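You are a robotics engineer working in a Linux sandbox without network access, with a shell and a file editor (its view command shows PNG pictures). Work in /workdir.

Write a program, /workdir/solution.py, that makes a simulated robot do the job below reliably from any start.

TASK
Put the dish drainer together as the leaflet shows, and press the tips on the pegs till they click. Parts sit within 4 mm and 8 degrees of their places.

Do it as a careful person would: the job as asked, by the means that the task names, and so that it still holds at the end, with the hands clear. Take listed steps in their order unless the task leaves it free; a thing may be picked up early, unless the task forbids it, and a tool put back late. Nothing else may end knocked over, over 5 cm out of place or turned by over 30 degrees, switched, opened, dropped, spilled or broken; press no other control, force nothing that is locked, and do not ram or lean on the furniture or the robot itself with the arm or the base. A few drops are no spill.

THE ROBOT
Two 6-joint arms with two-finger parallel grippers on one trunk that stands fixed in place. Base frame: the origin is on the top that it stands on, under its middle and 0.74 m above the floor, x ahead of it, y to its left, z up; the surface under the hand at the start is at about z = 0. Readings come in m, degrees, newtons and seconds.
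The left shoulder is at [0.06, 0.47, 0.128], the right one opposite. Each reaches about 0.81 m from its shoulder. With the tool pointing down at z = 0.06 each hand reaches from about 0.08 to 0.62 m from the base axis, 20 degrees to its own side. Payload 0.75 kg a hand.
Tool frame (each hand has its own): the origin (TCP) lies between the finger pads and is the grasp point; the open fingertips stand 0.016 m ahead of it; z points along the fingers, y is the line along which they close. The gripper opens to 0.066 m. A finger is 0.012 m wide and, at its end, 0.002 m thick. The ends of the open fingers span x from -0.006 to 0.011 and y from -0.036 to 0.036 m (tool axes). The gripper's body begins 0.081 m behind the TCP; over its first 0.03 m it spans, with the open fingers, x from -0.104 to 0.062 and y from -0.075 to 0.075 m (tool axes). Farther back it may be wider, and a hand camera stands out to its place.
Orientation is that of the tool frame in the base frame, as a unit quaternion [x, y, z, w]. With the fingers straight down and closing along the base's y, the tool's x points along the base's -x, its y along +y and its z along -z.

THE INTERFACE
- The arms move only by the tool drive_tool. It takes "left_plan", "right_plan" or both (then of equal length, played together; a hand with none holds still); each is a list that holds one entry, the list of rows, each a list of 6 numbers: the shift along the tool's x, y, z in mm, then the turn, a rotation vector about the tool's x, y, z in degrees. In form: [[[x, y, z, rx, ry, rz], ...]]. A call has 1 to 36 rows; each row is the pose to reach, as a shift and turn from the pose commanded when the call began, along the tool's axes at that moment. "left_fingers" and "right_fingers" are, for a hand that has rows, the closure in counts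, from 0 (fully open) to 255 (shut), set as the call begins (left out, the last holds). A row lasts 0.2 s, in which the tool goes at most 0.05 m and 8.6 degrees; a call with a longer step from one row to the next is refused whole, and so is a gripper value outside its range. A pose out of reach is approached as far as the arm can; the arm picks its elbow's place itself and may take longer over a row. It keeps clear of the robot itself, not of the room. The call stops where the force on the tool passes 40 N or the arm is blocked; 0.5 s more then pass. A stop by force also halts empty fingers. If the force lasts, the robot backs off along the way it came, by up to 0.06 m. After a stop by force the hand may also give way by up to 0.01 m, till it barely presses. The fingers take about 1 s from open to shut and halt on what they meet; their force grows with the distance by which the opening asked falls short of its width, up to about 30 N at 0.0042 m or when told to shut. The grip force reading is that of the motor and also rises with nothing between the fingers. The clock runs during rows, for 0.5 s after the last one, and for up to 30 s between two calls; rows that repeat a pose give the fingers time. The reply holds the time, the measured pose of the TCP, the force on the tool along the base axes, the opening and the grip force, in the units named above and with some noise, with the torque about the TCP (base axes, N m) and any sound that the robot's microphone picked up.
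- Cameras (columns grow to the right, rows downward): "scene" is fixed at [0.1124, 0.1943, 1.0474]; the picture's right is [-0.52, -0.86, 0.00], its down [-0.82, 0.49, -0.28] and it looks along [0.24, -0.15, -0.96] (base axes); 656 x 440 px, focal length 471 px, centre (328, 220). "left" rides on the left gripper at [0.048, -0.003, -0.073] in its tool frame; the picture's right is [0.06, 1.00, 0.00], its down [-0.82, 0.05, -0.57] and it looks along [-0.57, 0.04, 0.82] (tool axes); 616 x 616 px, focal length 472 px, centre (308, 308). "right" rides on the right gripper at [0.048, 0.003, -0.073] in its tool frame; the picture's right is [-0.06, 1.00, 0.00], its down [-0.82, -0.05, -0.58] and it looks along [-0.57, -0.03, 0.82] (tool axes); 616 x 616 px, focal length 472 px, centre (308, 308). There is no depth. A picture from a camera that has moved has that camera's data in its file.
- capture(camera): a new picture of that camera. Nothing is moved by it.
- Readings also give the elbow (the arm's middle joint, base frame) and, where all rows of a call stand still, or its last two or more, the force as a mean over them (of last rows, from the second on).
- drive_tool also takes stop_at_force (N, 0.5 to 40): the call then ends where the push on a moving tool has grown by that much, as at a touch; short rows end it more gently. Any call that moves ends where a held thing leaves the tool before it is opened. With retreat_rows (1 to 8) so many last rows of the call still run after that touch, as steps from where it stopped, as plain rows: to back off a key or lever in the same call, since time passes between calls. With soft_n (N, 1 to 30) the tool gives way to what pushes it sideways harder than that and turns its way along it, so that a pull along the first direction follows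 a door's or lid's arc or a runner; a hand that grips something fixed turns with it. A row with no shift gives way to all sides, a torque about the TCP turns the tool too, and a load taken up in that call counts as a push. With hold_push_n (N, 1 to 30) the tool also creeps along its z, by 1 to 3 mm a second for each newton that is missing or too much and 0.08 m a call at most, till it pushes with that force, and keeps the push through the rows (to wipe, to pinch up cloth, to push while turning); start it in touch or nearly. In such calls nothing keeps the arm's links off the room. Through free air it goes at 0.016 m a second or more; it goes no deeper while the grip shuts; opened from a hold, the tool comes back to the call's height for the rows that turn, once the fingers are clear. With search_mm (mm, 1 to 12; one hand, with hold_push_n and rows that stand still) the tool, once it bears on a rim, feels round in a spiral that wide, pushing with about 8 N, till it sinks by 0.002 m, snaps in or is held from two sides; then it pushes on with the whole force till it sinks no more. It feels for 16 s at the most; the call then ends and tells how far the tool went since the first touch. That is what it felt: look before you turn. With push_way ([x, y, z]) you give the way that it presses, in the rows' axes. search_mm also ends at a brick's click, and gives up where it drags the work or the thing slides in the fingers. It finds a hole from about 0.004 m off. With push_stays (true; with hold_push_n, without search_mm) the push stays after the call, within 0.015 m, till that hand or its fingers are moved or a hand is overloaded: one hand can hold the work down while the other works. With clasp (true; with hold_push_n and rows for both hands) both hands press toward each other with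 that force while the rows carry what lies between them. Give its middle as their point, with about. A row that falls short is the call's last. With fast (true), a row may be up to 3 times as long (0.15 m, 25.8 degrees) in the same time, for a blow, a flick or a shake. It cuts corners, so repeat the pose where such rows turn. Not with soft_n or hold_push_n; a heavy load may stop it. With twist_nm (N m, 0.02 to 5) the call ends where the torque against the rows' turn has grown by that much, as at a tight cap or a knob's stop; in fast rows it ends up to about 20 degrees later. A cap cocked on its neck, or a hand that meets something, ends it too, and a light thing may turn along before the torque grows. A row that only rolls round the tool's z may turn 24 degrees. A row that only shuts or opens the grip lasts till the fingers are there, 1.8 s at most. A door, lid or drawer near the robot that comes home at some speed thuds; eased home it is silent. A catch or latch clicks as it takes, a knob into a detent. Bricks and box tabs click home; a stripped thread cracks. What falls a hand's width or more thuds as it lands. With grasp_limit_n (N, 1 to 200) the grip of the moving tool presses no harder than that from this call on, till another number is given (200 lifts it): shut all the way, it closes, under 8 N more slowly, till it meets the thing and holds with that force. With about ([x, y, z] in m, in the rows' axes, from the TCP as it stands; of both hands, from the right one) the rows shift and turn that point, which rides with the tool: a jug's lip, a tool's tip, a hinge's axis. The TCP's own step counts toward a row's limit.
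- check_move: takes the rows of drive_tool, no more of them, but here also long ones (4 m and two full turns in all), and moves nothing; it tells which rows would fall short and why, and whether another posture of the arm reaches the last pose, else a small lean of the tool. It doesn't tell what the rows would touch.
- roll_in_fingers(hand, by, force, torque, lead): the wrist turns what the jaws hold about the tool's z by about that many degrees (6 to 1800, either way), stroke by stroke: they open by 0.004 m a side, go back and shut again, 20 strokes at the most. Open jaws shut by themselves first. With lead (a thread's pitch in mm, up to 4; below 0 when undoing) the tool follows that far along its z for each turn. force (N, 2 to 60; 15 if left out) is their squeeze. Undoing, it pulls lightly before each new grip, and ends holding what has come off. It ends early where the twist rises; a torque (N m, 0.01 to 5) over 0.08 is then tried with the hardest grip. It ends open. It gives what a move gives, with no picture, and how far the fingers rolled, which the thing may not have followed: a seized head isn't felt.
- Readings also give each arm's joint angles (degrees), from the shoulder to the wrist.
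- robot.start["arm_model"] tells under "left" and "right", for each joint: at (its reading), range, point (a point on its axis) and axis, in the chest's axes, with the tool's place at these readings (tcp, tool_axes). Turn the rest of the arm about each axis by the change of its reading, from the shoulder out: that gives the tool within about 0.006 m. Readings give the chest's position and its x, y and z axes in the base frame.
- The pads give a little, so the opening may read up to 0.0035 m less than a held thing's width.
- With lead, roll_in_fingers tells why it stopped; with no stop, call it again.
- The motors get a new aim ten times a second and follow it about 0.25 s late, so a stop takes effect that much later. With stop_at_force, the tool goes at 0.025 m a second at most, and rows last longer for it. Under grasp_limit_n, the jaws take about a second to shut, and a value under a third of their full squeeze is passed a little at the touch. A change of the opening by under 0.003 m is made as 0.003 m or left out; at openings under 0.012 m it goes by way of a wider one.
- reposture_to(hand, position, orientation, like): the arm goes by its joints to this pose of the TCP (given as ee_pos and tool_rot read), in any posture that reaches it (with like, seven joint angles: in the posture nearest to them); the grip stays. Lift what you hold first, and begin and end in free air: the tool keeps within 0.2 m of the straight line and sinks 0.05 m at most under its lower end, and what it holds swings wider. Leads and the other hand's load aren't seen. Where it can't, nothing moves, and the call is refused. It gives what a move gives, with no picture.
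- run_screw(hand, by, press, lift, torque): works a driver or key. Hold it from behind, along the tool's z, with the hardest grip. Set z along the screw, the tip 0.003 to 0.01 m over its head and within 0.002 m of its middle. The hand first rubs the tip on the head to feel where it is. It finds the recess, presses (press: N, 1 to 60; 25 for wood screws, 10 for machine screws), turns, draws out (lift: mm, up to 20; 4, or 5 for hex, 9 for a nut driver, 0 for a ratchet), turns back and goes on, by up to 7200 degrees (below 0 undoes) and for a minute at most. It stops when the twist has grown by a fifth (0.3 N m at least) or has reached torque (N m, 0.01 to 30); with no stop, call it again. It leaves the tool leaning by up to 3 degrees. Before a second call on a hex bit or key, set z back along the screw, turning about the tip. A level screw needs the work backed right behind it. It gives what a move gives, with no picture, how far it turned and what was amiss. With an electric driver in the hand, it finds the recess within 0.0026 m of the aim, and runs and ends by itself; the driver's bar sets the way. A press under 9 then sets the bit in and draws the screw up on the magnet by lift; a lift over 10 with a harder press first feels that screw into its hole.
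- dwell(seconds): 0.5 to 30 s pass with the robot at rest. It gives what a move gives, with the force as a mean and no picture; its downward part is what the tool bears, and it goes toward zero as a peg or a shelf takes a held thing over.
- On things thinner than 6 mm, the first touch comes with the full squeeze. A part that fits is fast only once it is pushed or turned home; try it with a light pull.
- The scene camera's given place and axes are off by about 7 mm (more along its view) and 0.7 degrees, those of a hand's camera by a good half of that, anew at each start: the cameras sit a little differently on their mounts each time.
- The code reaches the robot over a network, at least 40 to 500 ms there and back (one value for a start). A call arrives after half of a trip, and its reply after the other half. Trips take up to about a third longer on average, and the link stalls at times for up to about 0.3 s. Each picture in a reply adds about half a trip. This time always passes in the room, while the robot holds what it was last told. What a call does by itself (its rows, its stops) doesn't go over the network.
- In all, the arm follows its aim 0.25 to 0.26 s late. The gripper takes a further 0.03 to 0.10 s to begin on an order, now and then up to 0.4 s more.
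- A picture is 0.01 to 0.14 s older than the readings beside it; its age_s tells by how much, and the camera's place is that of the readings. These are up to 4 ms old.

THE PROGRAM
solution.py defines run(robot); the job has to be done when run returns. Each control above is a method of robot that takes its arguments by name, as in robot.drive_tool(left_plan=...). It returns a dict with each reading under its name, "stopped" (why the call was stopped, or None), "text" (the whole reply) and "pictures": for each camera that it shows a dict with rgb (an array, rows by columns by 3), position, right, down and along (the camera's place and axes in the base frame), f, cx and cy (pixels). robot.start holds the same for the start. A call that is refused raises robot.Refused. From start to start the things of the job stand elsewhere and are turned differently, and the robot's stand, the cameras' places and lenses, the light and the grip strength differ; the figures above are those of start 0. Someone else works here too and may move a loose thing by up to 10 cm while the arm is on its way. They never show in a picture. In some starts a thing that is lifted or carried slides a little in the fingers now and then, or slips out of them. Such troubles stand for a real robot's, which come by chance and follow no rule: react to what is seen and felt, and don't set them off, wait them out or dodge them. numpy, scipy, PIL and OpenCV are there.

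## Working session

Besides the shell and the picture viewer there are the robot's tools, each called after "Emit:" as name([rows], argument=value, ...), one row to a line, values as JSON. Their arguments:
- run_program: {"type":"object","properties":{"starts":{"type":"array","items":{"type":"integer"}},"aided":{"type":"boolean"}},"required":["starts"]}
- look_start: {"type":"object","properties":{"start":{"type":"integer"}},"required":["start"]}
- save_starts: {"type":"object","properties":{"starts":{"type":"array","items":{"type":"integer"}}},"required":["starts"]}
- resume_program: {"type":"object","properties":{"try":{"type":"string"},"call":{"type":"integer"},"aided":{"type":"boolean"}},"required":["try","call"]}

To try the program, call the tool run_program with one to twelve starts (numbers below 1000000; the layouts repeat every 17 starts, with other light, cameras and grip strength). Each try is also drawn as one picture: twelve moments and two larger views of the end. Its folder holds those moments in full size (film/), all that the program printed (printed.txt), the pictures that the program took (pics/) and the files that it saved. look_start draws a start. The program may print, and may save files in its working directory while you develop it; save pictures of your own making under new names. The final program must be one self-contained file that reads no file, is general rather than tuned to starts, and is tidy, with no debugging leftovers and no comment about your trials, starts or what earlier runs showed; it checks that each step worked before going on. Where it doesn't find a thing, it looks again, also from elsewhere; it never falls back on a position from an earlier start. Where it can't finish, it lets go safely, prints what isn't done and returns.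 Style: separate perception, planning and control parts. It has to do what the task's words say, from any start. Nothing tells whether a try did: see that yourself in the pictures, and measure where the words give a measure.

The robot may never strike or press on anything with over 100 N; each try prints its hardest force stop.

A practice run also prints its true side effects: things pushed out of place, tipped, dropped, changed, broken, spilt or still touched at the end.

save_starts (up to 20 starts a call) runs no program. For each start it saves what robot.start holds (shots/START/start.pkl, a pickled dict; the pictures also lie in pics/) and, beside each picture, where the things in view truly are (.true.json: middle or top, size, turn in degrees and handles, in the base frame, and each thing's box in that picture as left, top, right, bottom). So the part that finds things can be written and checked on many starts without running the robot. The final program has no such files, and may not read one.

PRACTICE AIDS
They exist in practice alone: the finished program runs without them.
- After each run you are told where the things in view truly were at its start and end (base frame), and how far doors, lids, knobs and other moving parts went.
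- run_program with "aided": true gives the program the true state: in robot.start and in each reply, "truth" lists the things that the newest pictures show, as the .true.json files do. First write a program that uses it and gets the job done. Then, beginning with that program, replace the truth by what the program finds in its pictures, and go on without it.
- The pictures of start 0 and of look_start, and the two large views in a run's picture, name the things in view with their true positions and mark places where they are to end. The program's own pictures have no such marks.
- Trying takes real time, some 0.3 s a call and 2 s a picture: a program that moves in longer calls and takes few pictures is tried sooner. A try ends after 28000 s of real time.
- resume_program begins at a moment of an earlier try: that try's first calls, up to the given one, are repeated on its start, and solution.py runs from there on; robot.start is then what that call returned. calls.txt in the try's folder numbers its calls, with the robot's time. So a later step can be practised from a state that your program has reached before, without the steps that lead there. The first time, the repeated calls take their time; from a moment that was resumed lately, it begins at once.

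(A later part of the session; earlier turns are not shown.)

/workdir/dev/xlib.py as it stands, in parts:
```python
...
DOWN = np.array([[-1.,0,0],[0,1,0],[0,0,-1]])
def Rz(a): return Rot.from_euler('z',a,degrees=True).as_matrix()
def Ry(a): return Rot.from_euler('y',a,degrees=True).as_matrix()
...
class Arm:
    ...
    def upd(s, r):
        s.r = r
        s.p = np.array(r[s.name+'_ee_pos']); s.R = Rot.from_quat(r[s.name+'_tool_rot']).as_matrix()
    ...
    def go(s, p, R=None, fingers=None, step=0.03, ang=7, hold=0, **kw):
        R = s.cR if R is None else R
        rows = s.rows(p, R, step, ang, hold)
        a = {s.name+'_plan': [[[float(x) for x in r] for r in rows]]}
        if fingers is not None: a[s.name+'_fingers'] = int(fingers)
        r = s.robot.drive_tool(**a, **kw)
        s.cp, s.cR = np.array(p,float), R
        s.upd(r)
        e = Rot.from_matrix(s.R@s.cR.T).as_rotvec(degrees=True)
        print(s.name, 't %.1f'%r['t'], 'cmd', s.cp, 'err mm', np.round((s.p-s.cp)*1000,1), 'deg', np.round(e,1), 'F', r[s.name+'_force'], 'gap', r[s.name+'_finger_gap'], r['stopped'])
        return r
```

Emit:
run_program(starts=[0], aided=true)

```text
start 0: the program ran to its end; ended at 13 s after 16 calls; force stops 0; side effects: none; picture: runs/002_start0/film.png
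truly, at the start (base frame, m): drainer base middle [0.345, 0.037, 0.017], turned -157.0 degrees; tall plate hoop middle [0.42, 0.382, 0.072], turned -116.0 degrees; tall plate hoop middle [0.384, 0.31, 0.072], turned -116.0 degrees; low plate hoop middle [0.438, 0.418, 0.054], turned -116.0 degrees; low plate hoop middle [0.402, 0.346, 0.054], turned -116.0 degrees; glass peg middle [0.407, -0.178, 0.077], turned -85.0 degrees; glass peg middle [0.41, -0.223, 0.077], turned -85.0 degrees; glass peg middle [0.414, -0.268, 0.077], turned -85.0 degrees; cutlery cup middle [0.247, -0.42, 0.045], turned 122.0 degrees; cup divider middle [0.418, -0.317, 0.074], turned -85.0 degrees; peg tip middle [0.147, -0.214, 0.011], turned -70.0 degrees; peg tip middle [0.323, -0.193, 0.011], turned 118.0 degrees; peg tip middle [0.53, -0.335, 0.011], turned 127.0 degrees; peg holder middle [0.413, -0.253, 0.021], turned -85.0 degrees; drainer leaflet middle [0.671, 0.061, 0.133], turned -91.0 degrees; hoop holder middle [0.411, 0.364, 0.021], turned -116.0 degrees
truly, at the end (base frame, m): drainer base middle [0.345, 0.037, 0.017], turned -157.0 degrees; tall plate hoop middle [0.42, 0.382, 0.072], turned -116.0 degrees; tall plate hoop middle [0.384, 0.31, 0.072], turned -116.0 degrees; low plate hoop middle [0.438, 0.418, 0.054], turned -116.0 degrees; low plate hoop middle [0.402, 0.346, 0.054], turned -116.0 degrees; glass peg middle [0.407, -0.178, 0.077], turned -85.0 degrees; glass peg middle [0.41, -0.223, 0.077], turned -85.0 degrees; glass peg middle [0.414, -0.268, 0.077], turned -85.0 degrees; cutlery cup middle [0.247, -0.42, 0.045], turned 122.0 degrees; cup divider middle [0.418, -0.317, 0.074], turned -85.0 degrees; peg tip middle [0.147, -0.214, 0.011], turned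 -70.0 degrees; peg tip middle [0.323, -0.193, 0.011], turned 118.0 degrees; peg tip middle [0.53, -0.335, 0.011], turned 127.0 degrees; hoop holder middle [0.411, 0.364, 0.021], turned -116.0 degrees; peg holder middle [0.413, -0.253, 0.021], turned -85.0 degrees
.1, 2.2] gap 0.066 None
left t 8.7 cmd [0.47 0.06 0.19] err mm [ -2.3 101.2  -4.3] deg [-0.1  0.6  0.2] F [8.1, -8.4, 0.2] gap 0.066 None
left t 10.2 cmd [0.47 0.17 0.19] err mm [ -1.3 101.1  -3.2] deg [-0.4  0.4  0.2] F [7.5, -5.8, 0.7] gap 0.066 None
left t 12.6 cmd [0.3 0.3 0.3] err mm [ -1.5 104.9  -6.2] deg [-0.6  0.8 -0.2] F [0.3, -1.1, -4.2] gap 0.066 None
[{'name': 'drainer base', 'centre': [0.345, 0.037, 0.017], 'size': [0.31, 0.2, 0.034], 'yaw': -157.0, 'tilt': 0, 'foot_top_z': [0.0, 0.034]}, {'name': 'tall plate hoop', 'centre': [0.42, 0.382, 0.072], 'size': [0.006, 0.087, 0.109], 'yaw': -116.0, 'tilt': 0, 'foot_top_z': [0.018, 0.127]}, {'name': 'tall plate hoop', 'centre': [0.384, 0.31, 0.072], 'size': [0.006, 0.087, 0.109], 'yaw': -116.0, 'tilt': 0, 'foot_top_z': [0.018, 0.127]}, {'name': 'low plate hoop', 'centre': [0.438, 0.418, 0.054], 'size': [0.006, 0.087, 0.072], 'yaw': -116.0, 'tilt': 0, 'foot_top_z': [0.018, 0.09]}, {'name': 'low plate hoop', 'centre': [0.402, 0.346, 0.054], 'size': [0.006, 0.087, 0.072], 'yaw': -116.0, 'tilt': 0, 'foot_top_z': [0.018, 0.09]}, {'name': 'glass peg', 'centre': [0.407, -0.178, 0.077], 'size': [0.016, 0.016, 0.118], 'yaw': -85.0, 'tilt': 0, 'foot_top_z': [0.018, 0.136]}, {'name': 'glass peg', 'centre': [0.41, -0.223, 0.077], 'size': [0.016, 0.016, 0.118], 'yaw': -85.0, 'tilt': 0, 'foot_top_z': [0.018, 0.136]}, {'name': 'glass peg', 'centre': [0.414, -0.268, 0.077], 'size': [0.016, 0.016, 0.118], 'yaw': -85.0, 'tilt': 0, 'foot_top_z': [0.018, 0.136]}, {'name': 'cutlery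 cup', 'centre': [0.247, -0.42, 0.045], 'size': [0.052, 0.08, 0.09], 'yaw': 122.0, 'tilt': 0, 'foot_top_z': [0.0, 0.09]}, {'name': 'cup divider', 'centre': [0.418, -0.317, 0.074], 'size': [0.045, 0.004, 0.112], 'yaw': -85.0, 'tilt': 0, 'foot_top_z': [0.018, 0.13]}, {'name': 'peg tip', 'centre': [0.147, -0.214, 0.011], 'size': [0.02, 0.02, 0.022], 'yaw': -70.0, 'tilt': 0, 'foot_top_z': [0.0, 0.022]}, {'name': 'peg tip', 'centre': [0.323, -0.193, 0.011], 'size': [0.02, 0.02, 0.022], 'yaw': 118.0, 'tilt': 0, 'foot_top_z': [0.0, 0.022]}, {'name': 'peg tip', 'centre': [0.53, -0.335, 0.011], 'size': [0.02, 0.02, 0.022], 'yaw': 127.0, 'tilt': 0, 'foot_top_z': [0.0, 0.022]}, {'name': 'hoop holder', 'centre': [0.411, 0.364, 0.021], 'size': [0.17, 0.12, 0.042], 'yaw': -116.0, 'tilt': 0, 'foot_top_z': [0.0, 0.042]}, {'name': 'peg holder', 'centre': [0.413, -0.253, 0.021], 'size': [0.19, 0.08, 0.042], 'yaw': -85.0, 'tilt': 0, 'foot_top_z': [0.0, 0.042]}]
```

```bash
cd /workdir; ls -R runs | head -60; cat runs/002_start0/printed.txt | cut -c1-250 | head -60; cat runs/002_start0/calls.txt | cut -c1-200
```

```text
runs:
002_start0

runs/002_start0:
calls.txt
film
film.png
pics
printed.txt
solution.py

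runs/002_start0/film:
00_0s.png
01_0s.png
02_6s.png
03_6s.png
04_6s.png
05_13s.png
06_13s.png
07_13s.png
08_13s.png
09_13s.png
10_13s.png
11_13s.png

runs/002_start0/pics:
000_left.json
000_left.png
000_right.json
000_right.png
000_scene.json
000_scene.png
003_left.json
003_left.png
005_left.json
005_left.png
008_left.json
008_left.png
010_left.json
010_left.png
012_left.json
012_left.png
014_left.json
014_left.png
017_left.json
017_left.png
018_scene.json
018_scene.png
dict_keys(['stopped', 'text', 't', 'left_ee_pos', 'left_tool_rot', 'left_force', 'left_ft_torque', 'left_finger_gap', 'left_grip_force', 'left_joint angles', 'left_elbow', 'right_ee_pos', 'right_tool_rot', 'right_force', 'right_ft_torque', 'right_fin
left t 1.8 cmd [0.35 0.2  0.3 ] err mm [ 1.3 -0.2 -3.3] deg [-0.1  0.1  0. ] F [7.1, -7.5, 5.2] gap 0.066 None
t: 1.8
left_ee_pos: [0.3513, 0.1998, 0.2967]
left_tool_rot: [0.0, 1.0, -0.001, -0.001]
left_force: [7.1, -7.5, 5.2]
left_ft_torque: [-0.04, -0.07, 0.09]
left_finger_gap: 0.066
left_grip_force: 0.0
left_joint angles: [42.8, 9.7, 0.0, 64.4, 0.2, 106.0, 42.8]
left_elbow: [0.1402, 0.3961, 0.414]
right_ee_pos: [0.2849, -0.2094, 0.2915]
right_tool_rot: [-0.002, 1.0, -0.008, -0.007]
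right_force: [-2.1, -1.7, -1.7]
right_ft_torque: [0.03, -0.1, -0.03]
right_finger_gap: 0.066
right_grip_force: 0.1
right_joint angles: [49.2, -0.9, 0.0, 78.9, 0.1, 103.2, 48.9]
right_elbow: [0.0958, -0.4281, 0.429]
left joints allow a turn about the tool's z of: [210.0, -130.0]
chest position: [-0.0, 0.0001, 0.128]
chest axes: [[1.0, 0.0, 0.0], [0.0, 1.0, 0.0], [0.0, 0.0, 1.0]]
dict_keys(['stopped', 'text', 't', 'left_ee_pos', 'left_tool_rot', 'left_force', 'left_ft_torque', 'left_finger_gap', 'left_grip_force', 'left_joint angles', 'left_elbow', 'right_ee_pos', 'right_tool_rot', 'right_force', 'right_ft_torque', 'right_fin
left t 3.3 cmd [0.46 0.17 0.3 ] err mm [-0.3  5.   4. ] deg [-1.   0.2  0.2] F [1.6, 0.5, 5.0] gap 0.066 None
left t 4.8 cmd [0.46 0.06 0.3 ] err mm [-1.2  2.   2.9] deg [-0.4  0.3  0.1] F [-8.8, 12.6, -7.5] gap 0.066 None
left t 5.7 cmd [ 0.46 -0.05  0.3 ] err mm [  0.5 107.5   2.7] deg [-0.4  0.2  0.5] F [-2.4, 6.0, -2.4] gap 0.066 None
taken
dict_keys(['stopped', 'text', 'taken', 'truth', 'pictures'])
left t 7.3 cmd [ 0.47 -0.05  0.19] err mm [ -4.6 100.   -9. ] deg [ 0.6  0.9 -0.4] F [9.8, -14.1, 2.2] gap 0.066 None
left t 8.7 cmd [0.47 0.06 0.19] err mm [ -2.3 101.2  -4.3] deg [-0.1  0.6  0.2] F [8.1, -8.4, 0.2] gap 0.066 None
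left t 10.2 cmd [0.47 0.17 0.19] err mm [ -1.3 101.1  -3.2] deg [-0.4  0.4  0.2] F [7.5, -5.8, 0.7] gap 0.066 None
left t 12.6 cmd [0.3 0.3 0.3] err mm [ -1.5 104.9  -6.2] deg [-0.6  0.8 -0.2] F [0.3, -1.1, -4.2] gap 0.066 None
[{'name': 'drainer base', 'centre': [0.345, 0.037, 0.017], 'size': [0.31, 0.2, 0.034], 'yaw': -157.0, 'tilt': 0, 'foot_top_z': [0.0, 0.034]}, {'name': 'tall plate hoop', 'centre': [0.42, 0.382, 0.072], 'size': [0.006, 0.087, 0.109], 'yaw': -116.0, 't
1 1.8 s drive_tool
2 3.3 s drive_tool
3 3.4 s capture
4 4.8 s drive_tool
5 4.8 s capture
6 5.7 s drive_tool
7 5.8 s capture
8 7.3 s drive_tool
9 7.3 s capture
10 8.7 s drive_tool
11 8.8 s capture
12 10.2 s drive_tool
13 10.2 s capture
14 12.6 s drive_tool
15 12.7 s capture
16 12.7 s capture
```

View /workdir/runs/002_start0/pics/005_left.png

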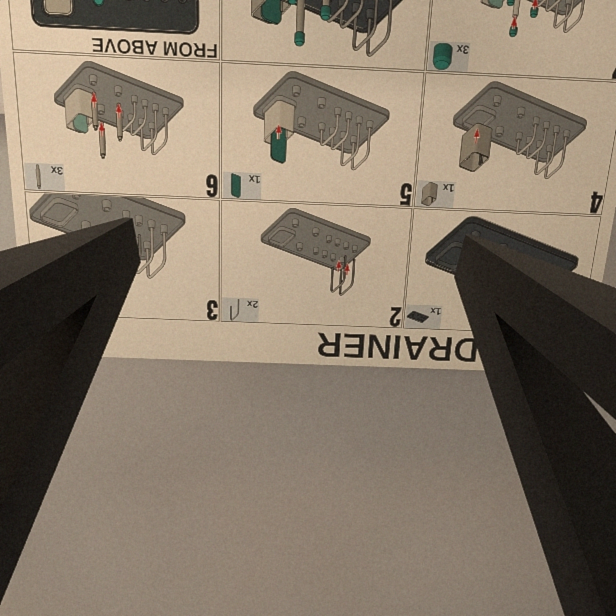

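View /workdir/runs/002_start0/film.png

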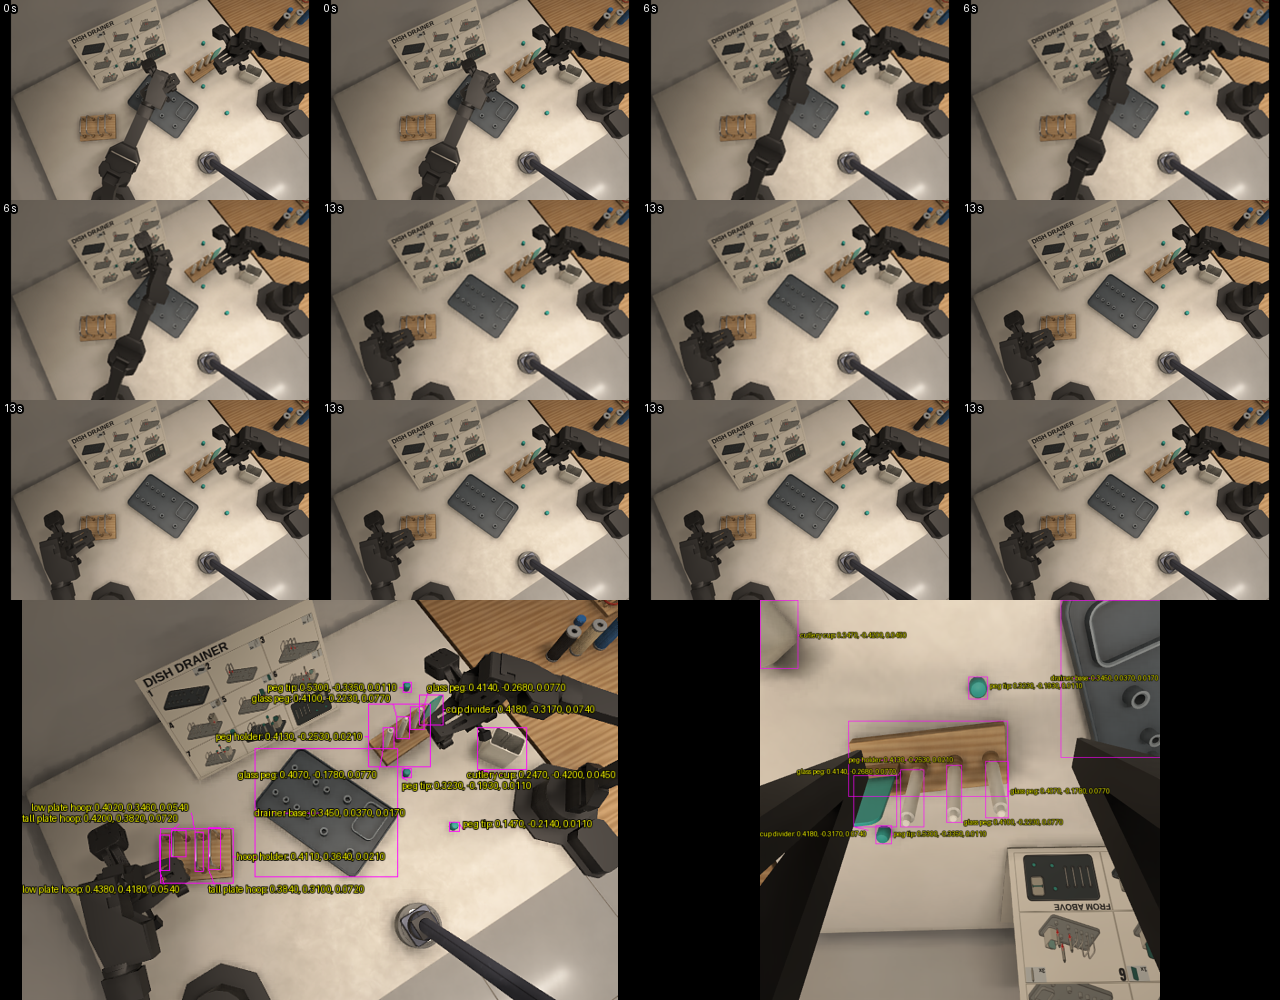

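```bash
cd /workdir; python3 - <<'EOF'
s=open('dev/xlib.py').read()
s=s.replace("""        s.upd(r)
        e =""","""        s.upd(r)
        if r['stopped'] or np.linalg.norm(s.p-s.cp)>0.025:
            print('SHORT:', [l for l in r['text'].split('\\n') if not l.startswith(('left_','right_','chest'))]); s.cp, s.cR = s.p.copy(), s.R.copy()
        e =""")
open('dev/xlib.py','w').write(s)
EOF
cat > dev/e1.py <<'EOF'
def run(robot):
    L, R = Arm(robot,'left'), Arm(robot,'right')
    R.go([0.25,-0.5,0.3],DOWN)
    r = L.go([0.35,0.2,0.3], DOWN)
    for x,z,ys in ((0.585,0.275,(0.20,0.06,-0.03)),(0.53,0.18,(-0.05,0.06,0.2)),(0.49,0.11,(0.2,0.06,-0.05))):
      for y in ys:
        r = L.go([x,y,z], Ry(-30)@DOWN)
        r = robot.capture(camera='left')
    L.go([0.3,0.3,0.3],DOWN)
EOF
cat dev/xlib.py dev/e1.py > solution.py
```

```text
(no output)
```

Emit:
run_program(starts=[0])

```text
start 0: the program ran to its end; ended at 20 s after 21 calls; force stops 0; side effects: none; picture: runs/003_start0/film.png
truly, at the start (base frame, m): drainer base middle [0.345, 0.037, 0.017], turned -157.0 degrees; tall plate hoop middle [0.42, 0.382, 0.072], turned -116.0 degrees; tall plate hoop middle [0.384, 0.31, 0.072], turned -116.0 degrees; low plate hoop middle [0.438, 0.418, 0.054], turned -116.0 degrees; low plate hoop middle [0.402, 0.346, 0.054], turned -116.0 degrees; glass peg middle [0.407, -0.178, 0.077], turned -85.0 degrees; glass peg middle [0.41, -0.223, 0.077], turned -85.0 degrees; glass peg middle [0.414, -0.268, 0.077], turned -85.0 degrees; cutlery cup middle [0.247, -0.42, 0.045], turned 122.0 degrees; cup divider middle [0.418, -0.317, 0.074], turned -85.0 degrees; peg tip middle [0.147, -0.214, 0.011], turned -70.0 degrees; peg tip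 middle [0.323, -0.193, 0.011], turned 118.0 degrees; peg tip middle [0.53, -0.335, 0.011], turned 127.0 degrees; peg holder middle [0.413, -0.253, 0.021], turned -85.0 degrees; drainer leaflet middle [0.671, 0.061, 0.133], turned -91.0 degrees; hoop holder middle [0.411, 0.364, 0.021], turned -116.0 degrees
truly, at the end (base frame, m): drainer base middle [0.345, 0.037, 0.017], turned -157.0 degrees; glass peg middle [0.407, -0.178, 0.077], turned -85.0 degrees; glass peg middle [0.41, -0.223, 0.077], turned -85.0 degrees; glass peg middle [0.414, -0.268, 0.077], turned -85.0 degrees; cutlery cup middle [0.247, -0.42, 0.045], turned 122.0 degrees; cup divider middle [0.418, -0.317, 0.074], turned -85.0 degrees; peg tip middle [0.147, -0.214, 0.011], turned -70.0 degrees; peg tip middle [0.323, -0.193, 0.011], turned 118.0 degrees; peg tip middle [0.53, -0.335, 0.011], turned 127.0 degrees; hoop holder middle [0.411, 0.364, 0.021], turned -116.0 degrees; carbon cartridge middle [0.4, -0.745, 0.056], turned -90.0 degrees; peg holder middle [0.413, -0.253, 0.021], turned -85.0 degrees; sediment cartridge middle [0.38, -0.815, 0.056], turned -90.0 degrees
right t 2.6 cmd [ 0.25 -0.5   0.3 ] err mm [ 0.3  0.2 -1.3] deg [ 0.6  0.  -0.2] F [3.8, -0.4, 4.5] gap 0.066 None
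left t 4.3 cmd [0.35 0.2  0.3 ] err mm [ 2.7 -1.3 -3.6] deg [-0.1  0.3  0.1] F [7.8, -7.9, 5.1] gap 0.066 None
left t 6.5 cmd [0.585 0.2   0.275] err mm [-3.3 -0.8  0. ] deg [-0.5  1.   0.2] F [-14.5, 9.0, -7.6] gap 0.066 None
SHORT: ['t: 7.4', 'left hand out of reach, approached as far as the arm can: row 1 (row 1: the arm is stretched; short by 0.009 m and 0.0 degrees)', "left joints allow a turn about the tool's z of: [200.0, -140.0]"]
left t 7.4 cmd [0.5849 0.1816 0.2781] err mm [0. 0. 0.] deg [0. 0. 0.] F [-3.9, 3.9, -1.9] gap 0.066 None
SHORT: ['t: 8.2', 'left hand out of reach, approached as far as the arm can: row 1 (row 1: the arm is stretched; short by 0.024 m and 0.0 degrees)', "left joints allow a turn about the tool's z of: [200.0, -140.0]"]
left t 8.2 cmd [0.5847 0.1815 0.2726] err mm [0. 0. 0.] deg [0. 0. 0.] F [-2.9, 3.0, 0.1] gap 0.066 None
SHORT: ['t: 9.3', 'left hand out of reach, approached as far as the arm can: row 2 (row 2: the arm is stretched; short by 0.028 m and 0.0 degrees)', "left joints allow a turn about the tool's z of: [200.0, -140.0]"]
left t 9.3 cmd [0.5744 0.154  0.2679] err mm [0. 0. 0.] deg [0. 0. 0.] F [-0.2, 1.0, 1.6] gap 0.066 None
left t 10.9 cmd [0.53 0.06 0.18] err mm [-0.1  1.3 -6.1] deg [ 0.9  0.5 -0.2] F [-11.1, 13.5, -3.9] gap 0.066 None
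left t 12.6 cmd [0.53 0.2  0.18] err mm [  1.7  -2.2 -12.3] deg [0.9 0.7 0.3] F [10.6, -8.7, 0.4] gap 0.066 None
left t 13.8 cmd [0.49 0.2  0.11] err mm [  1.9   0.9 -12. ] deg [1.  0.8 0.3] F [9.2, -7.5, -1.4] gap 0.066 None
left t 15.5 cmd [0.49 0.06 0.11] err mm [ 1.   4.3 -7.6] deg [ 1.1  0.1 -0.1] F [-7.6, 10.5, -1.4] gap 0.066 None
SHORT: ['t: 16.8', 'left hand out of reach, approached as far as the arm can: row 3 (row 3: the arm is stretched; short by 0.009 m and 0.0 degrees)', "left joints allow a turn about the tool's z of: [230.0, -120.0]"]
left t 16.8 cmd [ 0.4918 -0.0113  0.1041] err mm [0. 0. 0.] deg [0. 0. 0.] F [-6.2, 10.1, -0.3] gap 0.066 None
left t 20.4 cmd [0.3 0.3 0.3] err mm [ 0.4 -2.4 -2.8] deg [-0.1 -0.1 -0.3] F [5.0, -4.4, 4.9] gap 0.066 None
```

```bash
cd /workdir; ls runs/003_start0/pics/*.png; python3 -c "
from PIL import Image
import glob
f=sorted(glob.glob('runs/003_start0/pics/*left.png'))[1:]
W=Image.new('RGB',(616*2,616*2))
for k,i in enumerate((0,4,5,7)):
    W.paste(Image.open(f[i]).rotate(180),((k%2)*616,(k//2)*616))
W.save('v/a.png')
"
```

```text
runs/003_start0/pics/000_left.png
runs/003_start0/pics/000_right.png
runs/003_start0/pics/000_scene.png
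runs/003_start0/pics/005_left.png
runs/003_start0/pics/007_left.png
runs/003_start0/pics/009_left.png
runs/003_start0/pics/011_left.png
runs/003_start0/pics/013_left.png
runs/003_start0/pics/016_left.png
runs/003_start0/pics/018_left.png
runs/003_start0/pics/020_left.png
runs/003_start0/pics/022_left.png
```

View /workdir/v/a.png

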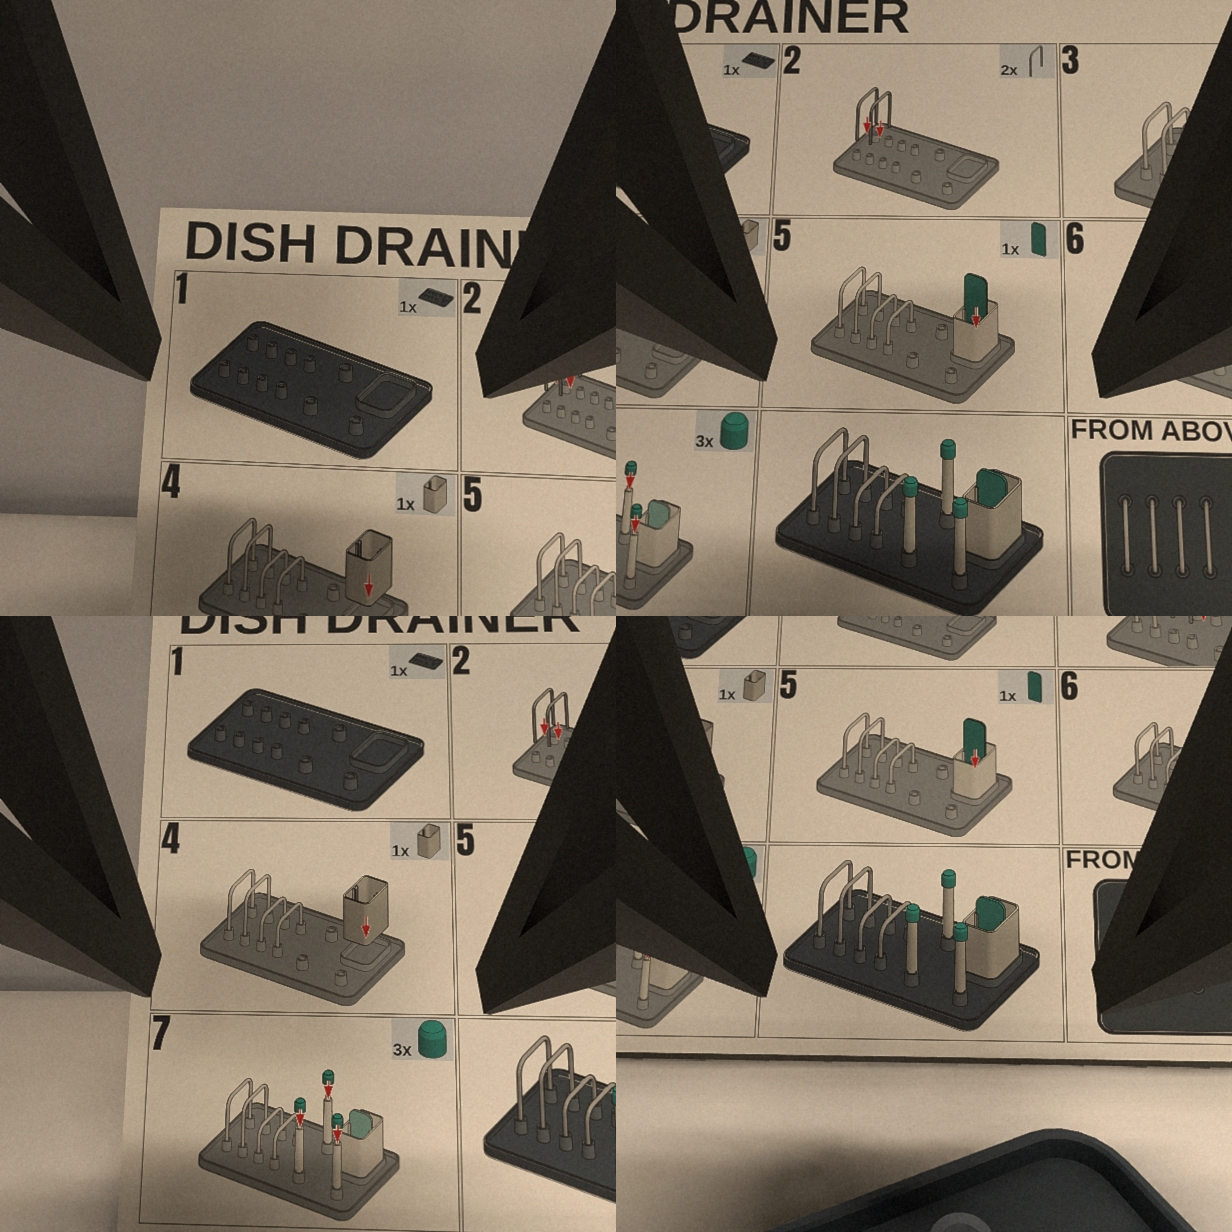

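```bash
cd /workdir; python3 - <<'EOF'
import json,pickle,numpy as np,cv2
def loc(t,h):
    a=np.radians(h['yaw']); d=np.array(t['centre'][:2])-h['centre'][:2]
    return (round((d[0]*np.cos(a)+d[1]*np.sin(a))*1000), round((-d[0]*np.sin(a)+d[1]*np.cos(a))*1000))
tiles=[]
for s in range(17):
    th={}
    for c in ('scene','left','right'):
        for t in json.load(open(f'shots/{s}/pics/000_{c}.true.json'))['things']: th[(t['name'],tuple(t['centre']))]=t
    th=list(th.values())
    g=lambda n:[t for t in th if n in t['name']]
    try:
        print(s,[(t['name'][0],loc(t,g('hoop holder')[0]),t['yaw']-g('hoop holder')[0]['yaw']) for t in g('plate hoop')],[loc(t,g('peg holder')[0]) for t in g('glass peg')+g('divider')])
    except Exception as e: print(s,e)
    lf=g('drainer leaflet')[0]
    d=pickle.load(open(f'shots/{s}/start.pkl','rb'))
    a=np.radians(lf['yaw']); ex=np.array([np.cos(a),np.sin(a),0]); ey=np.array([-np.sin(a),np.cos(a),0])
    c=np.array(lf['centre']); c[2]=0
    u,v=np.meshgrid(np.linspace(-.22,.22,330),np.linspace(1.02,-0.02,230))
    P=c+u[...,None]*ex+(-0.096+0.135*v[...,None])*ey+v[...,None]*np.array([0,0,.265])
    p=d['pictures']['scene']; Q=P-p['position']; z=Q@p['along']
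    tiles.append(cv2.remap(p['rgb'],(p['cx']+p['f']*(Q@p['right'])/z).astype('f4'),(p['cy']+p['f']*(Q@p['down'])/z).astype('f4'),cv2.INTER_CUBIC))
tiles+= [tiles[0]*0]*3
cv2.imwrite('v/a.png',np.vstack([np.hstack(tiles[i*4:i*4+4]) for i in range(5)])[...,::-1])
EOF
cat > dev/e1.py <<'EOF'
def look(A, target, dist, pitch, yaw, aimrow=0):
    # pitch: camera's lean from vertical; yaw: heading
    R = Rz(yaw)@Ry(35-pitch)@DOWN
    cam = np.array([0.048,0,-0.073]); al=np.array([-0.574,0,0.819]); dn=np.array([-0.819,0,-0.574])
    d = al+aimrow*dn; d/=np.linalg.norm(d)
    p = np.array(target)-R@(cam+dist*d)
    A.go(p,R,hold=1)
    return A.robot.capture(camera=A.name)
def run(robot):
    L, R = Arm(robot,'left'), Arm(robot,'right')
    R.go([0.25,-0.5,0.3],DOWN)
    look(L,[0.345,0.037,0.02],0.36,25,-45,-0.1)
    look(L,[0.345,0.037,0.02],0.33,10,-100,-0.2)
    look(L,[0.345,0.037,0.02],0.3,30,-10,-0.1)
    look(L,[0.41,0.06,0.03],0.14,20,-40,-0.2)
    look(L,[0.29,0.04,0.03],0.14,20,-40,-0.2)
    L.go([0.3,0.3,0.3],DOWN)
    look(L,[0.411,0.364,0.06],0.22,35,-26,0)
    look(L,[0.411,0.364,0.06],0.2,55,-26,0)
    look(L,[0.411,0.364,0.06],0.2,55,-80,0)
    L.go([0.3,0.3,0.3],DOWN)
    look(R,[0.413,-0.253,0.08],0.22,35,5,0)
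    look(R,[0.413,-0.253,0.08],0.18,65,5,0)
    R.go([0.25,-0.3,0.25],DOWN)
    look(R,[0.323,-0.193,0.011],0.13,65,50,0)
    R.go([0.25,-0.3,0.25],DOWN)
    look(R,[0.247,-0.42,0.09],0.15,15,32,-0.2)
    look(R,[0.247,-0.42,0.07],0.17,35,32,0)
    look(R,[0.247,-0.42,0.07],0.17,30,122,0)
    R.go([0.25,-0.3,0.25],DOWN)
    look(R,[0.26,-0.03,0.02],0.15,25,60,-0.1)
    look(R,[0.26,-0.03,0.02],0.15,55,60,-0.1)
    R.go([0.25,-0.3,0.25],DOWN)
EOF
cat dev/xlib.py dev/e1.py > solution.py
```

```text
0 [('t', (-20, 0), 0.0), ('t', (60, -1), 0.0), ('l', (-60, 1), 0.0), ('l', (20, 0), 0.0)] [(-75, 1), (-30, 0), (15, 0), (64, -1)]
1 [('t', (-20, 0), 0.0), ('t', (60, 1), 0.0), ('l', (-60, 0), 0.0), ('l', (20, 1), 0.0)] [(-75, 1), (-30, 0), (15, 0), (64, 0)]
2 [('t', (-20, 0), 0.0), ('t', (59, 0), 0.0), ('l', (-60, 1), 0.0), ('l', (20, 0), 0.0)] [(-75, 1), (-30, 1), (15, 0), (64, 0)]
3 [('t', (-19, 1), 0.0), ('t', (60, 1), 0.0), ('l', (-59, 1), 0.0), ('l', (20, 1), 0.0)] [(-75, 0), (-30, 0), (15, 0), (64, 1)]
4 [('t', (-20, 0), 0.0), ('t', (60, 0), 0.0), ('l', (-60, 0), 0.0), ('l', (20, 0), 0.0)] [(-75, 0), (-30, 0), (14, -1), (64, 0)]
5 [('t', (-20, 0), 0.0), ('t', (60, 0), 0.0), ('l', (-60, 0), 0.0), ('l', (20, 1), 0.0)] [(-76, -1), (-31, 0), (14, 0), (64, 0)]
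6 [('t', (-21, 0), 0.0), ('t', (60, 0), 0.0), ('l', (-60, 0), 0.0), ('l', (20, 0), 0.0)] [(-74, 0), (-30, -1), (16, -1), (65, 0)]
7 [('t', (-20, 0), 0.0), ('t', (60, 1), 0.0), ('l', (-61, 0), 0.0), ('l', (19, 1), 0.0)] [(-75, 0), (-30, 0), (15, 1), (64, 1)]
8 [('t', (-20, -1), 0.0), ('t', (60, 0), 0.0), ('l', (-59, -1), 0.0), ('l', (20, 0), 0.0)] [(-75, 0), (-30, 0), (15, 1), (64, 0)]
9 [('t', (-20, 0), 0.0), ('t', (60, 0), 0.0), ('l', (-60, 0), 0.0), ('l', (20, 0), 0.0)] [(-75, 0), (-30, 0), (15, 1), (63, 0)]
10 [('t', (-20, 0), 0.0), ('t', (60, 0), 0.0), ('l', (-60, 0), 0.0)] [(-76, 0), (-30, 0), (15, 0), (63, 1)]
11 [('t', (-20, -1), 0.0), ('t', (60, -1), 0.0), ('l', (-60, 0), 0.0), ('l', (19, -1), 0.0)] [(-75, -1), (-30, 0), (15, -1), (64, -1)]
12 list index out of range
13 [('t', (-20, 0), 0.0), ('t', (60, 0), 0.0), ('l', (21, 0), 0.0)] [(-75, 0), (-30, 0), (15, 0), (64, 0)]
14 [('t', (-21, 0), 0.0), ('t', (60, 0), 0.0), ('l', (-61, 1), 0.0), ('l', (20, 0), 0.0)] [(-75, -1), (-30, -1), (15, 0), (63, 0)]
15 [('t', (-20, -1), 0.0), ('t', (60, 0), 0.0), ('l', (-60, 0), 0.0), ('l', (20, 0), 0.0)] [(-75, 0), (-30, 0), (14, 1), (63, 0)]
16 [('t', (-20, 0), 0.0), ('t', (60, 0), 0.0), ('l', (-60, 0), 0.0), ('l', (20, 0), 0.0)] [(-75, 0), (-30, 0), (15, 0), (64, 0)]
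```

View /workdir/v/a.png

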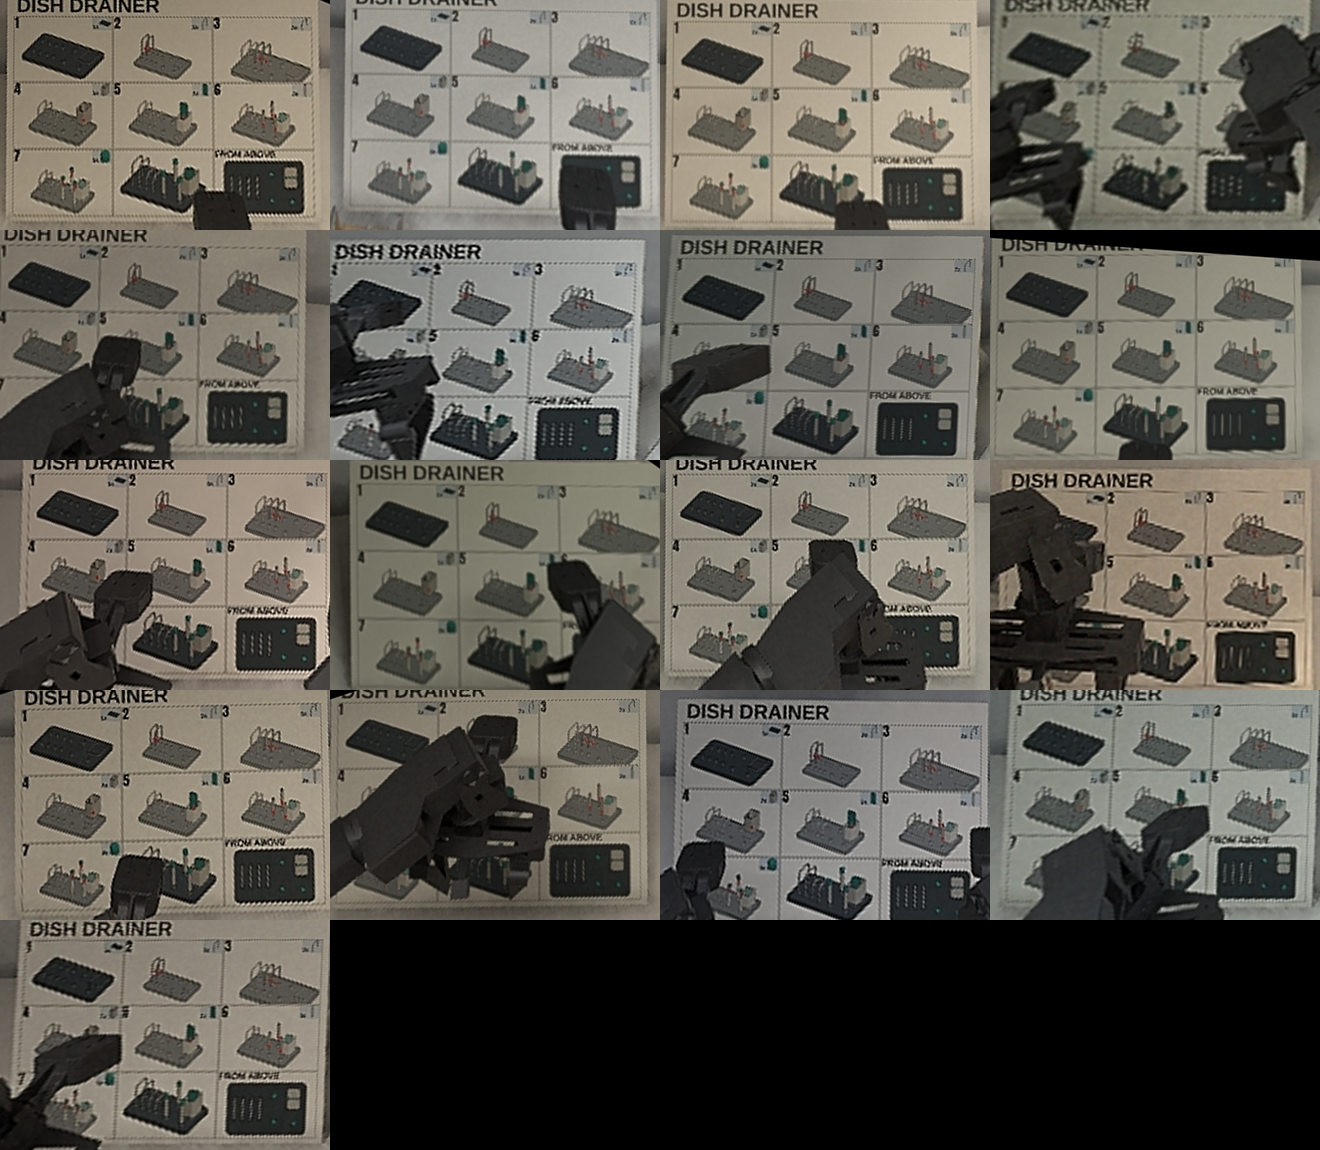

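Emit:
run_program(starts=[0])

```text
start 0: the program ran to its end; ended at 54 s after 39 calls; force stops 0; side effects: none; picture: runs/004_start0/film.png
truly, at the start (base frame, m): drainer base middle [0.345, 0.037, 0.017], turned -157.0 degrees; tall plate hoop middle [0.42, 0.382, 0.072], turned -116.0 degrees; tall plate hoop middle [0.384, 0.31, 0.072], turned -116.0 degrees; low plate hoop middle [0.438, 0.418, 0.054], turned -116.0 degrees; low plate hoop middle [0.402, 0.346, 0.054], turned -116.0 degrees; glass peg middle [0.407, -0.178, 0.077], turned -85.0 degrees; glass peg middle [0.41, -0.223, 0.077], turned -85.0 degrees; glass peg middle [0.414, -0.268, 0.077], turned -85.0 degrees; cutlery cup middle [0.247, -0.42, 0.045], turned 122.0 degrees; cup divider middle [0.418, -0.317, 0.074], turned -85.0 degrees; peg tip middle [0.147, -0.214, 0.011], turned -70.0 degrees; peg tip middle [0.323, -0.193, 0.011], turned 118.0 degrees; peg tip middle [0.53, -0.335, 0.011], turned 127.0 degrees; peg holder middle [0.413, -0.253, 0.021], turned -85.0 degrees; drainer leaflet middle [0.671, 0.061, 0.133], turned -91.0 degrees; hoop holder middle [0.411, 0.364, 0.021], turned -116.0 degrees
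truly, at the end (base frame, m): drainer base middle [0.345, 0.037, 0.017], turned -157.0 degrees; tall plate hoop middle [0.42, 0.382, 0.072], turned -116.0 degrees; tall plate hoop middle [0.384, 0.31, 0.072], turned -116.0 degrees; low plate hoop middle [0.438, 0.418, 0.054], turned -116.0 degrees; low plate hoop middle [0.402, 0.346, 0.054], turned -116.0 degrees; glass peg middle [0.407, -0.178, 0.077], turned -85.0 degrees; glass peg middle [0.41, -0.223, 0.077], turned -85.0 degrees; glass peg middle [0.414, -0.268, 0.077], turned -85.0 degrees; cutlery cup middle [0.247, -0.42, 0.045], turned 122.0 degrees; cup divider middle [0.418, -0.317, 0.074], turned -85.0 degrees; peg tip middle [0.147, -0.214, 0.011], turned -70.0 degrees; peg tip middle [0.323, -0.193, 0.011], turned 118.0 degrees; peg tip middle [0.53, -0.335, 0.011], turned 127.0 degrees; peg holder middle [0.413, -0.253, 0.021], turned -85.0 degrees; hoop holder middle [0.411, 0.364, 0.021], turned -116.0 degrees
0. 0.] F [-8.5, 13.9, -9.6] gap 0.066 None
left t 7.8 cmd [0.2642 0.0513 0.2165] err mm [ 1.5 -3.1 -7.2] deg [ 1.   0.3 -0.4] F [8.1, -13.9, 5.1] gap 0.066 None
left t 9.8 cmd [0.4148 0.056  0.0854] err mm [-19.2  -2.8  12.4] deg [-0.2 -0.9  2.7] F [-3.9, 4.9, 0.3] gap 0.066 None
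left t 11.8 cmd [0.2948 0.036  0.0854] err mm [-15.9  -7.4   1. ] deg [ 0.9 -0.6  2.3] F [9.3, -15.2, 0.7] gap 0.066 None
SHORT: ['t: 14.8', "left joints allow a turn about the tool's z of: [210.0, -130.0]"]
left t 14.8 cmd [0.2694 0.2929 0.3041] err mm [0. 0. 0.] deg [0. 0. 0.] F [0.0, -0.9, -3.4] gap 0.066 None
left t 17.0 cmd [0.3407 0.3983 0.1672] err mm [-1.2  0.5  8.3] deg [-0.8 -1.1  0.8] F [1.0, -1.7, 2.8] gap 0.066 None
left t 18.4 cmd [0.3267 0.4051 0.1225] err mm [ 0.2 -1.3  4.4] deg [-0.9 -0.2  0.5] F [6.3, -2.1, 0.9] gap 0.066 None
left t 20.9 cmd [0.3947 0.4564 0.1225] err mm [-5.3 -0.4  4.1] deg [-0.9 -0.3  0.7] F [-6.2, -2.7, -1.9] gap 0.066 None
left t 23.9 cmd [0.3 0.3 0.3] err mm [-2.5  4.7  2.8] deg [-0.3 -0.6  0.6] F [-3.9, 4.2, -6.0] gap 0.066 None
right t 26.7 cmd [ 0.335  -0.2598  0.1872] err mm [-3.1 -2.6 -0.4] deg [ 0.2  0.4 -0.1] F [-7.5, -4.7, -2.5] gap 0.066 None
right t 28.6 cmd [ 0.3282 -0.2604  0.1168] err mm [ 1.5  1.3 -0.1] deg [ 0.1  0.3 -0.2] F [5.6, 4.8, 1.0] gap 0.066 None
right t 30.4 cmd [ 0.25 -0.3   0.25] err mm [-1.9 -0.6 -4.3] deg [-0.5  0.2 -0.1] F [-1.2, 0.7, -4.7] gap 0.066 None
right t 33.0 cmd [ 0.2974 -0.2235  0.0267] err mm [0.9 3.8 3.9] deg [ 0.6 -0.5  0.3] F [2.4, -0.1, 2.6] gap 0.066 None
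right t 35.6 cmd [ 0.25 -0.3   0.25] err mm [-3.2  0.3 -1.7] deg [-0.1  0.   0.6] F [-4.5, -2.3, -5.5] gap 0.066 None
right t 37.6 cmd [ 0.2558 -0.4145  0.1547] err mm [0.7 3.2 1.6] deg [ 1.  -0.7 -0.4] F [0.9, 2.3, 4.7] gap 0.066 None
right t 39.1 cmd [ 0.205  -0.4463  0.1362] err mm [-0.1  4.   1.1] deg [ 0.4 -0.2  0. ] F [4.9, 2.6, 3.7] gap 0.066 None
right t 42.5 cmd [ 0.2701 -0.457   0.1403] err mm [-3.8  2.2 -2.9] deg [0.8 0.4 0. ] F [-5.6, 1.0, -3.7] gap 0.066 None
right t 46.8 cmd [ 0.25 -0.3   0.25] err mm [-1.7 -2.1 -1.8] deg [0.2 0.  0.2] F [-3.9, -4.7, -5.0] gap 0.066 None
right t 49.7 cmd [ 0.2525 -0.043   0.0813] err mm [-0.7 -3.2  0.9] deg [-0.5 -0.2 -0.6] F [-5.1, -12.1, -2.2] gap 0.066 None
right t 51.6 cmd [ 0.2382 -0.0678  0.0656] err mm [ 2.7  0.  -3. ] deg [-0.6  0.1  0. ] F [4.8, 8.4, -0.7] gap 0.066 None
right t 54.3 cmd [ 0.25 -0.3   0.25] err mm [-2.2  0.5 -4. ] deg [-0.5  0.5  0.6] F [-0.9, -0.8, -4.7] gap 0.066 None
```

```bash
cd /workdir; cat > dev/mont.py <<'EOF'
import sys,glob
from PIL import Image, ImageDraw
def mont(files,out,cols=3,size=None,crop=None):
    ims=[Image.open(f).convert('RGB') for f in files]
    if crop: ims=[i.crop(crop) for i in ims]
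    if size: ims=[i.resize((size,int(size*i.height/i.width)),Image.LANCZOS) for i in ims]
    w=max(i.width for i in ims); h=max(i.height for i in ims)
    W=Image.new('RGB',(w*min(cols,len(ims)),h*((len(ims)+cols-1)//cols)))
    for k,i in enumerate(ims):
        ImageDraw.Draw(i).text((3,3),files[k].split('/')[-1],fill=(255,0,0))
        W.paste(i,((k%cols)*w,(k//cols)*h))
    W.save(out)
if __name__=='__main__':
    import argparse
    a=argparse.ArgumentParser(); a.add_argument('f',nargs='+'); a.add_argument('-c',type=int,default=3); a.add_argument('-s',type=int); a.add_argument('-o',default='v/a.png'); a.add_argument('-k',type=int,nargs=4)
    a=a.parse_args(); mont(a.f,a.o,a.c,a.s,a.k)
EOF
ls runs/004_start0/pics/*.png | xargs -n1 basename | tr '\n' ' '; python3 dev/mont.py $(ls runs/004_start0/pics/*left.png | tail -8) -c 3 -s 520 -o v/a.png;  python3 dev/mont.py $(ls runs/004_start0/pics/*right.png | tail -8) -c 3 -s 520 -o v/b.png
```

```text
000_left.png 000_right.png 000_scene.png 003_left.png 006_left.png 008_left.png 010_left.png 013_left.png 017_left.png 019_left.png 021_left.png 025_right.png 027_right.png 031_right.png 035_right.png 037_right.png 040_right.png 044_right.png 046_right.png 
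```

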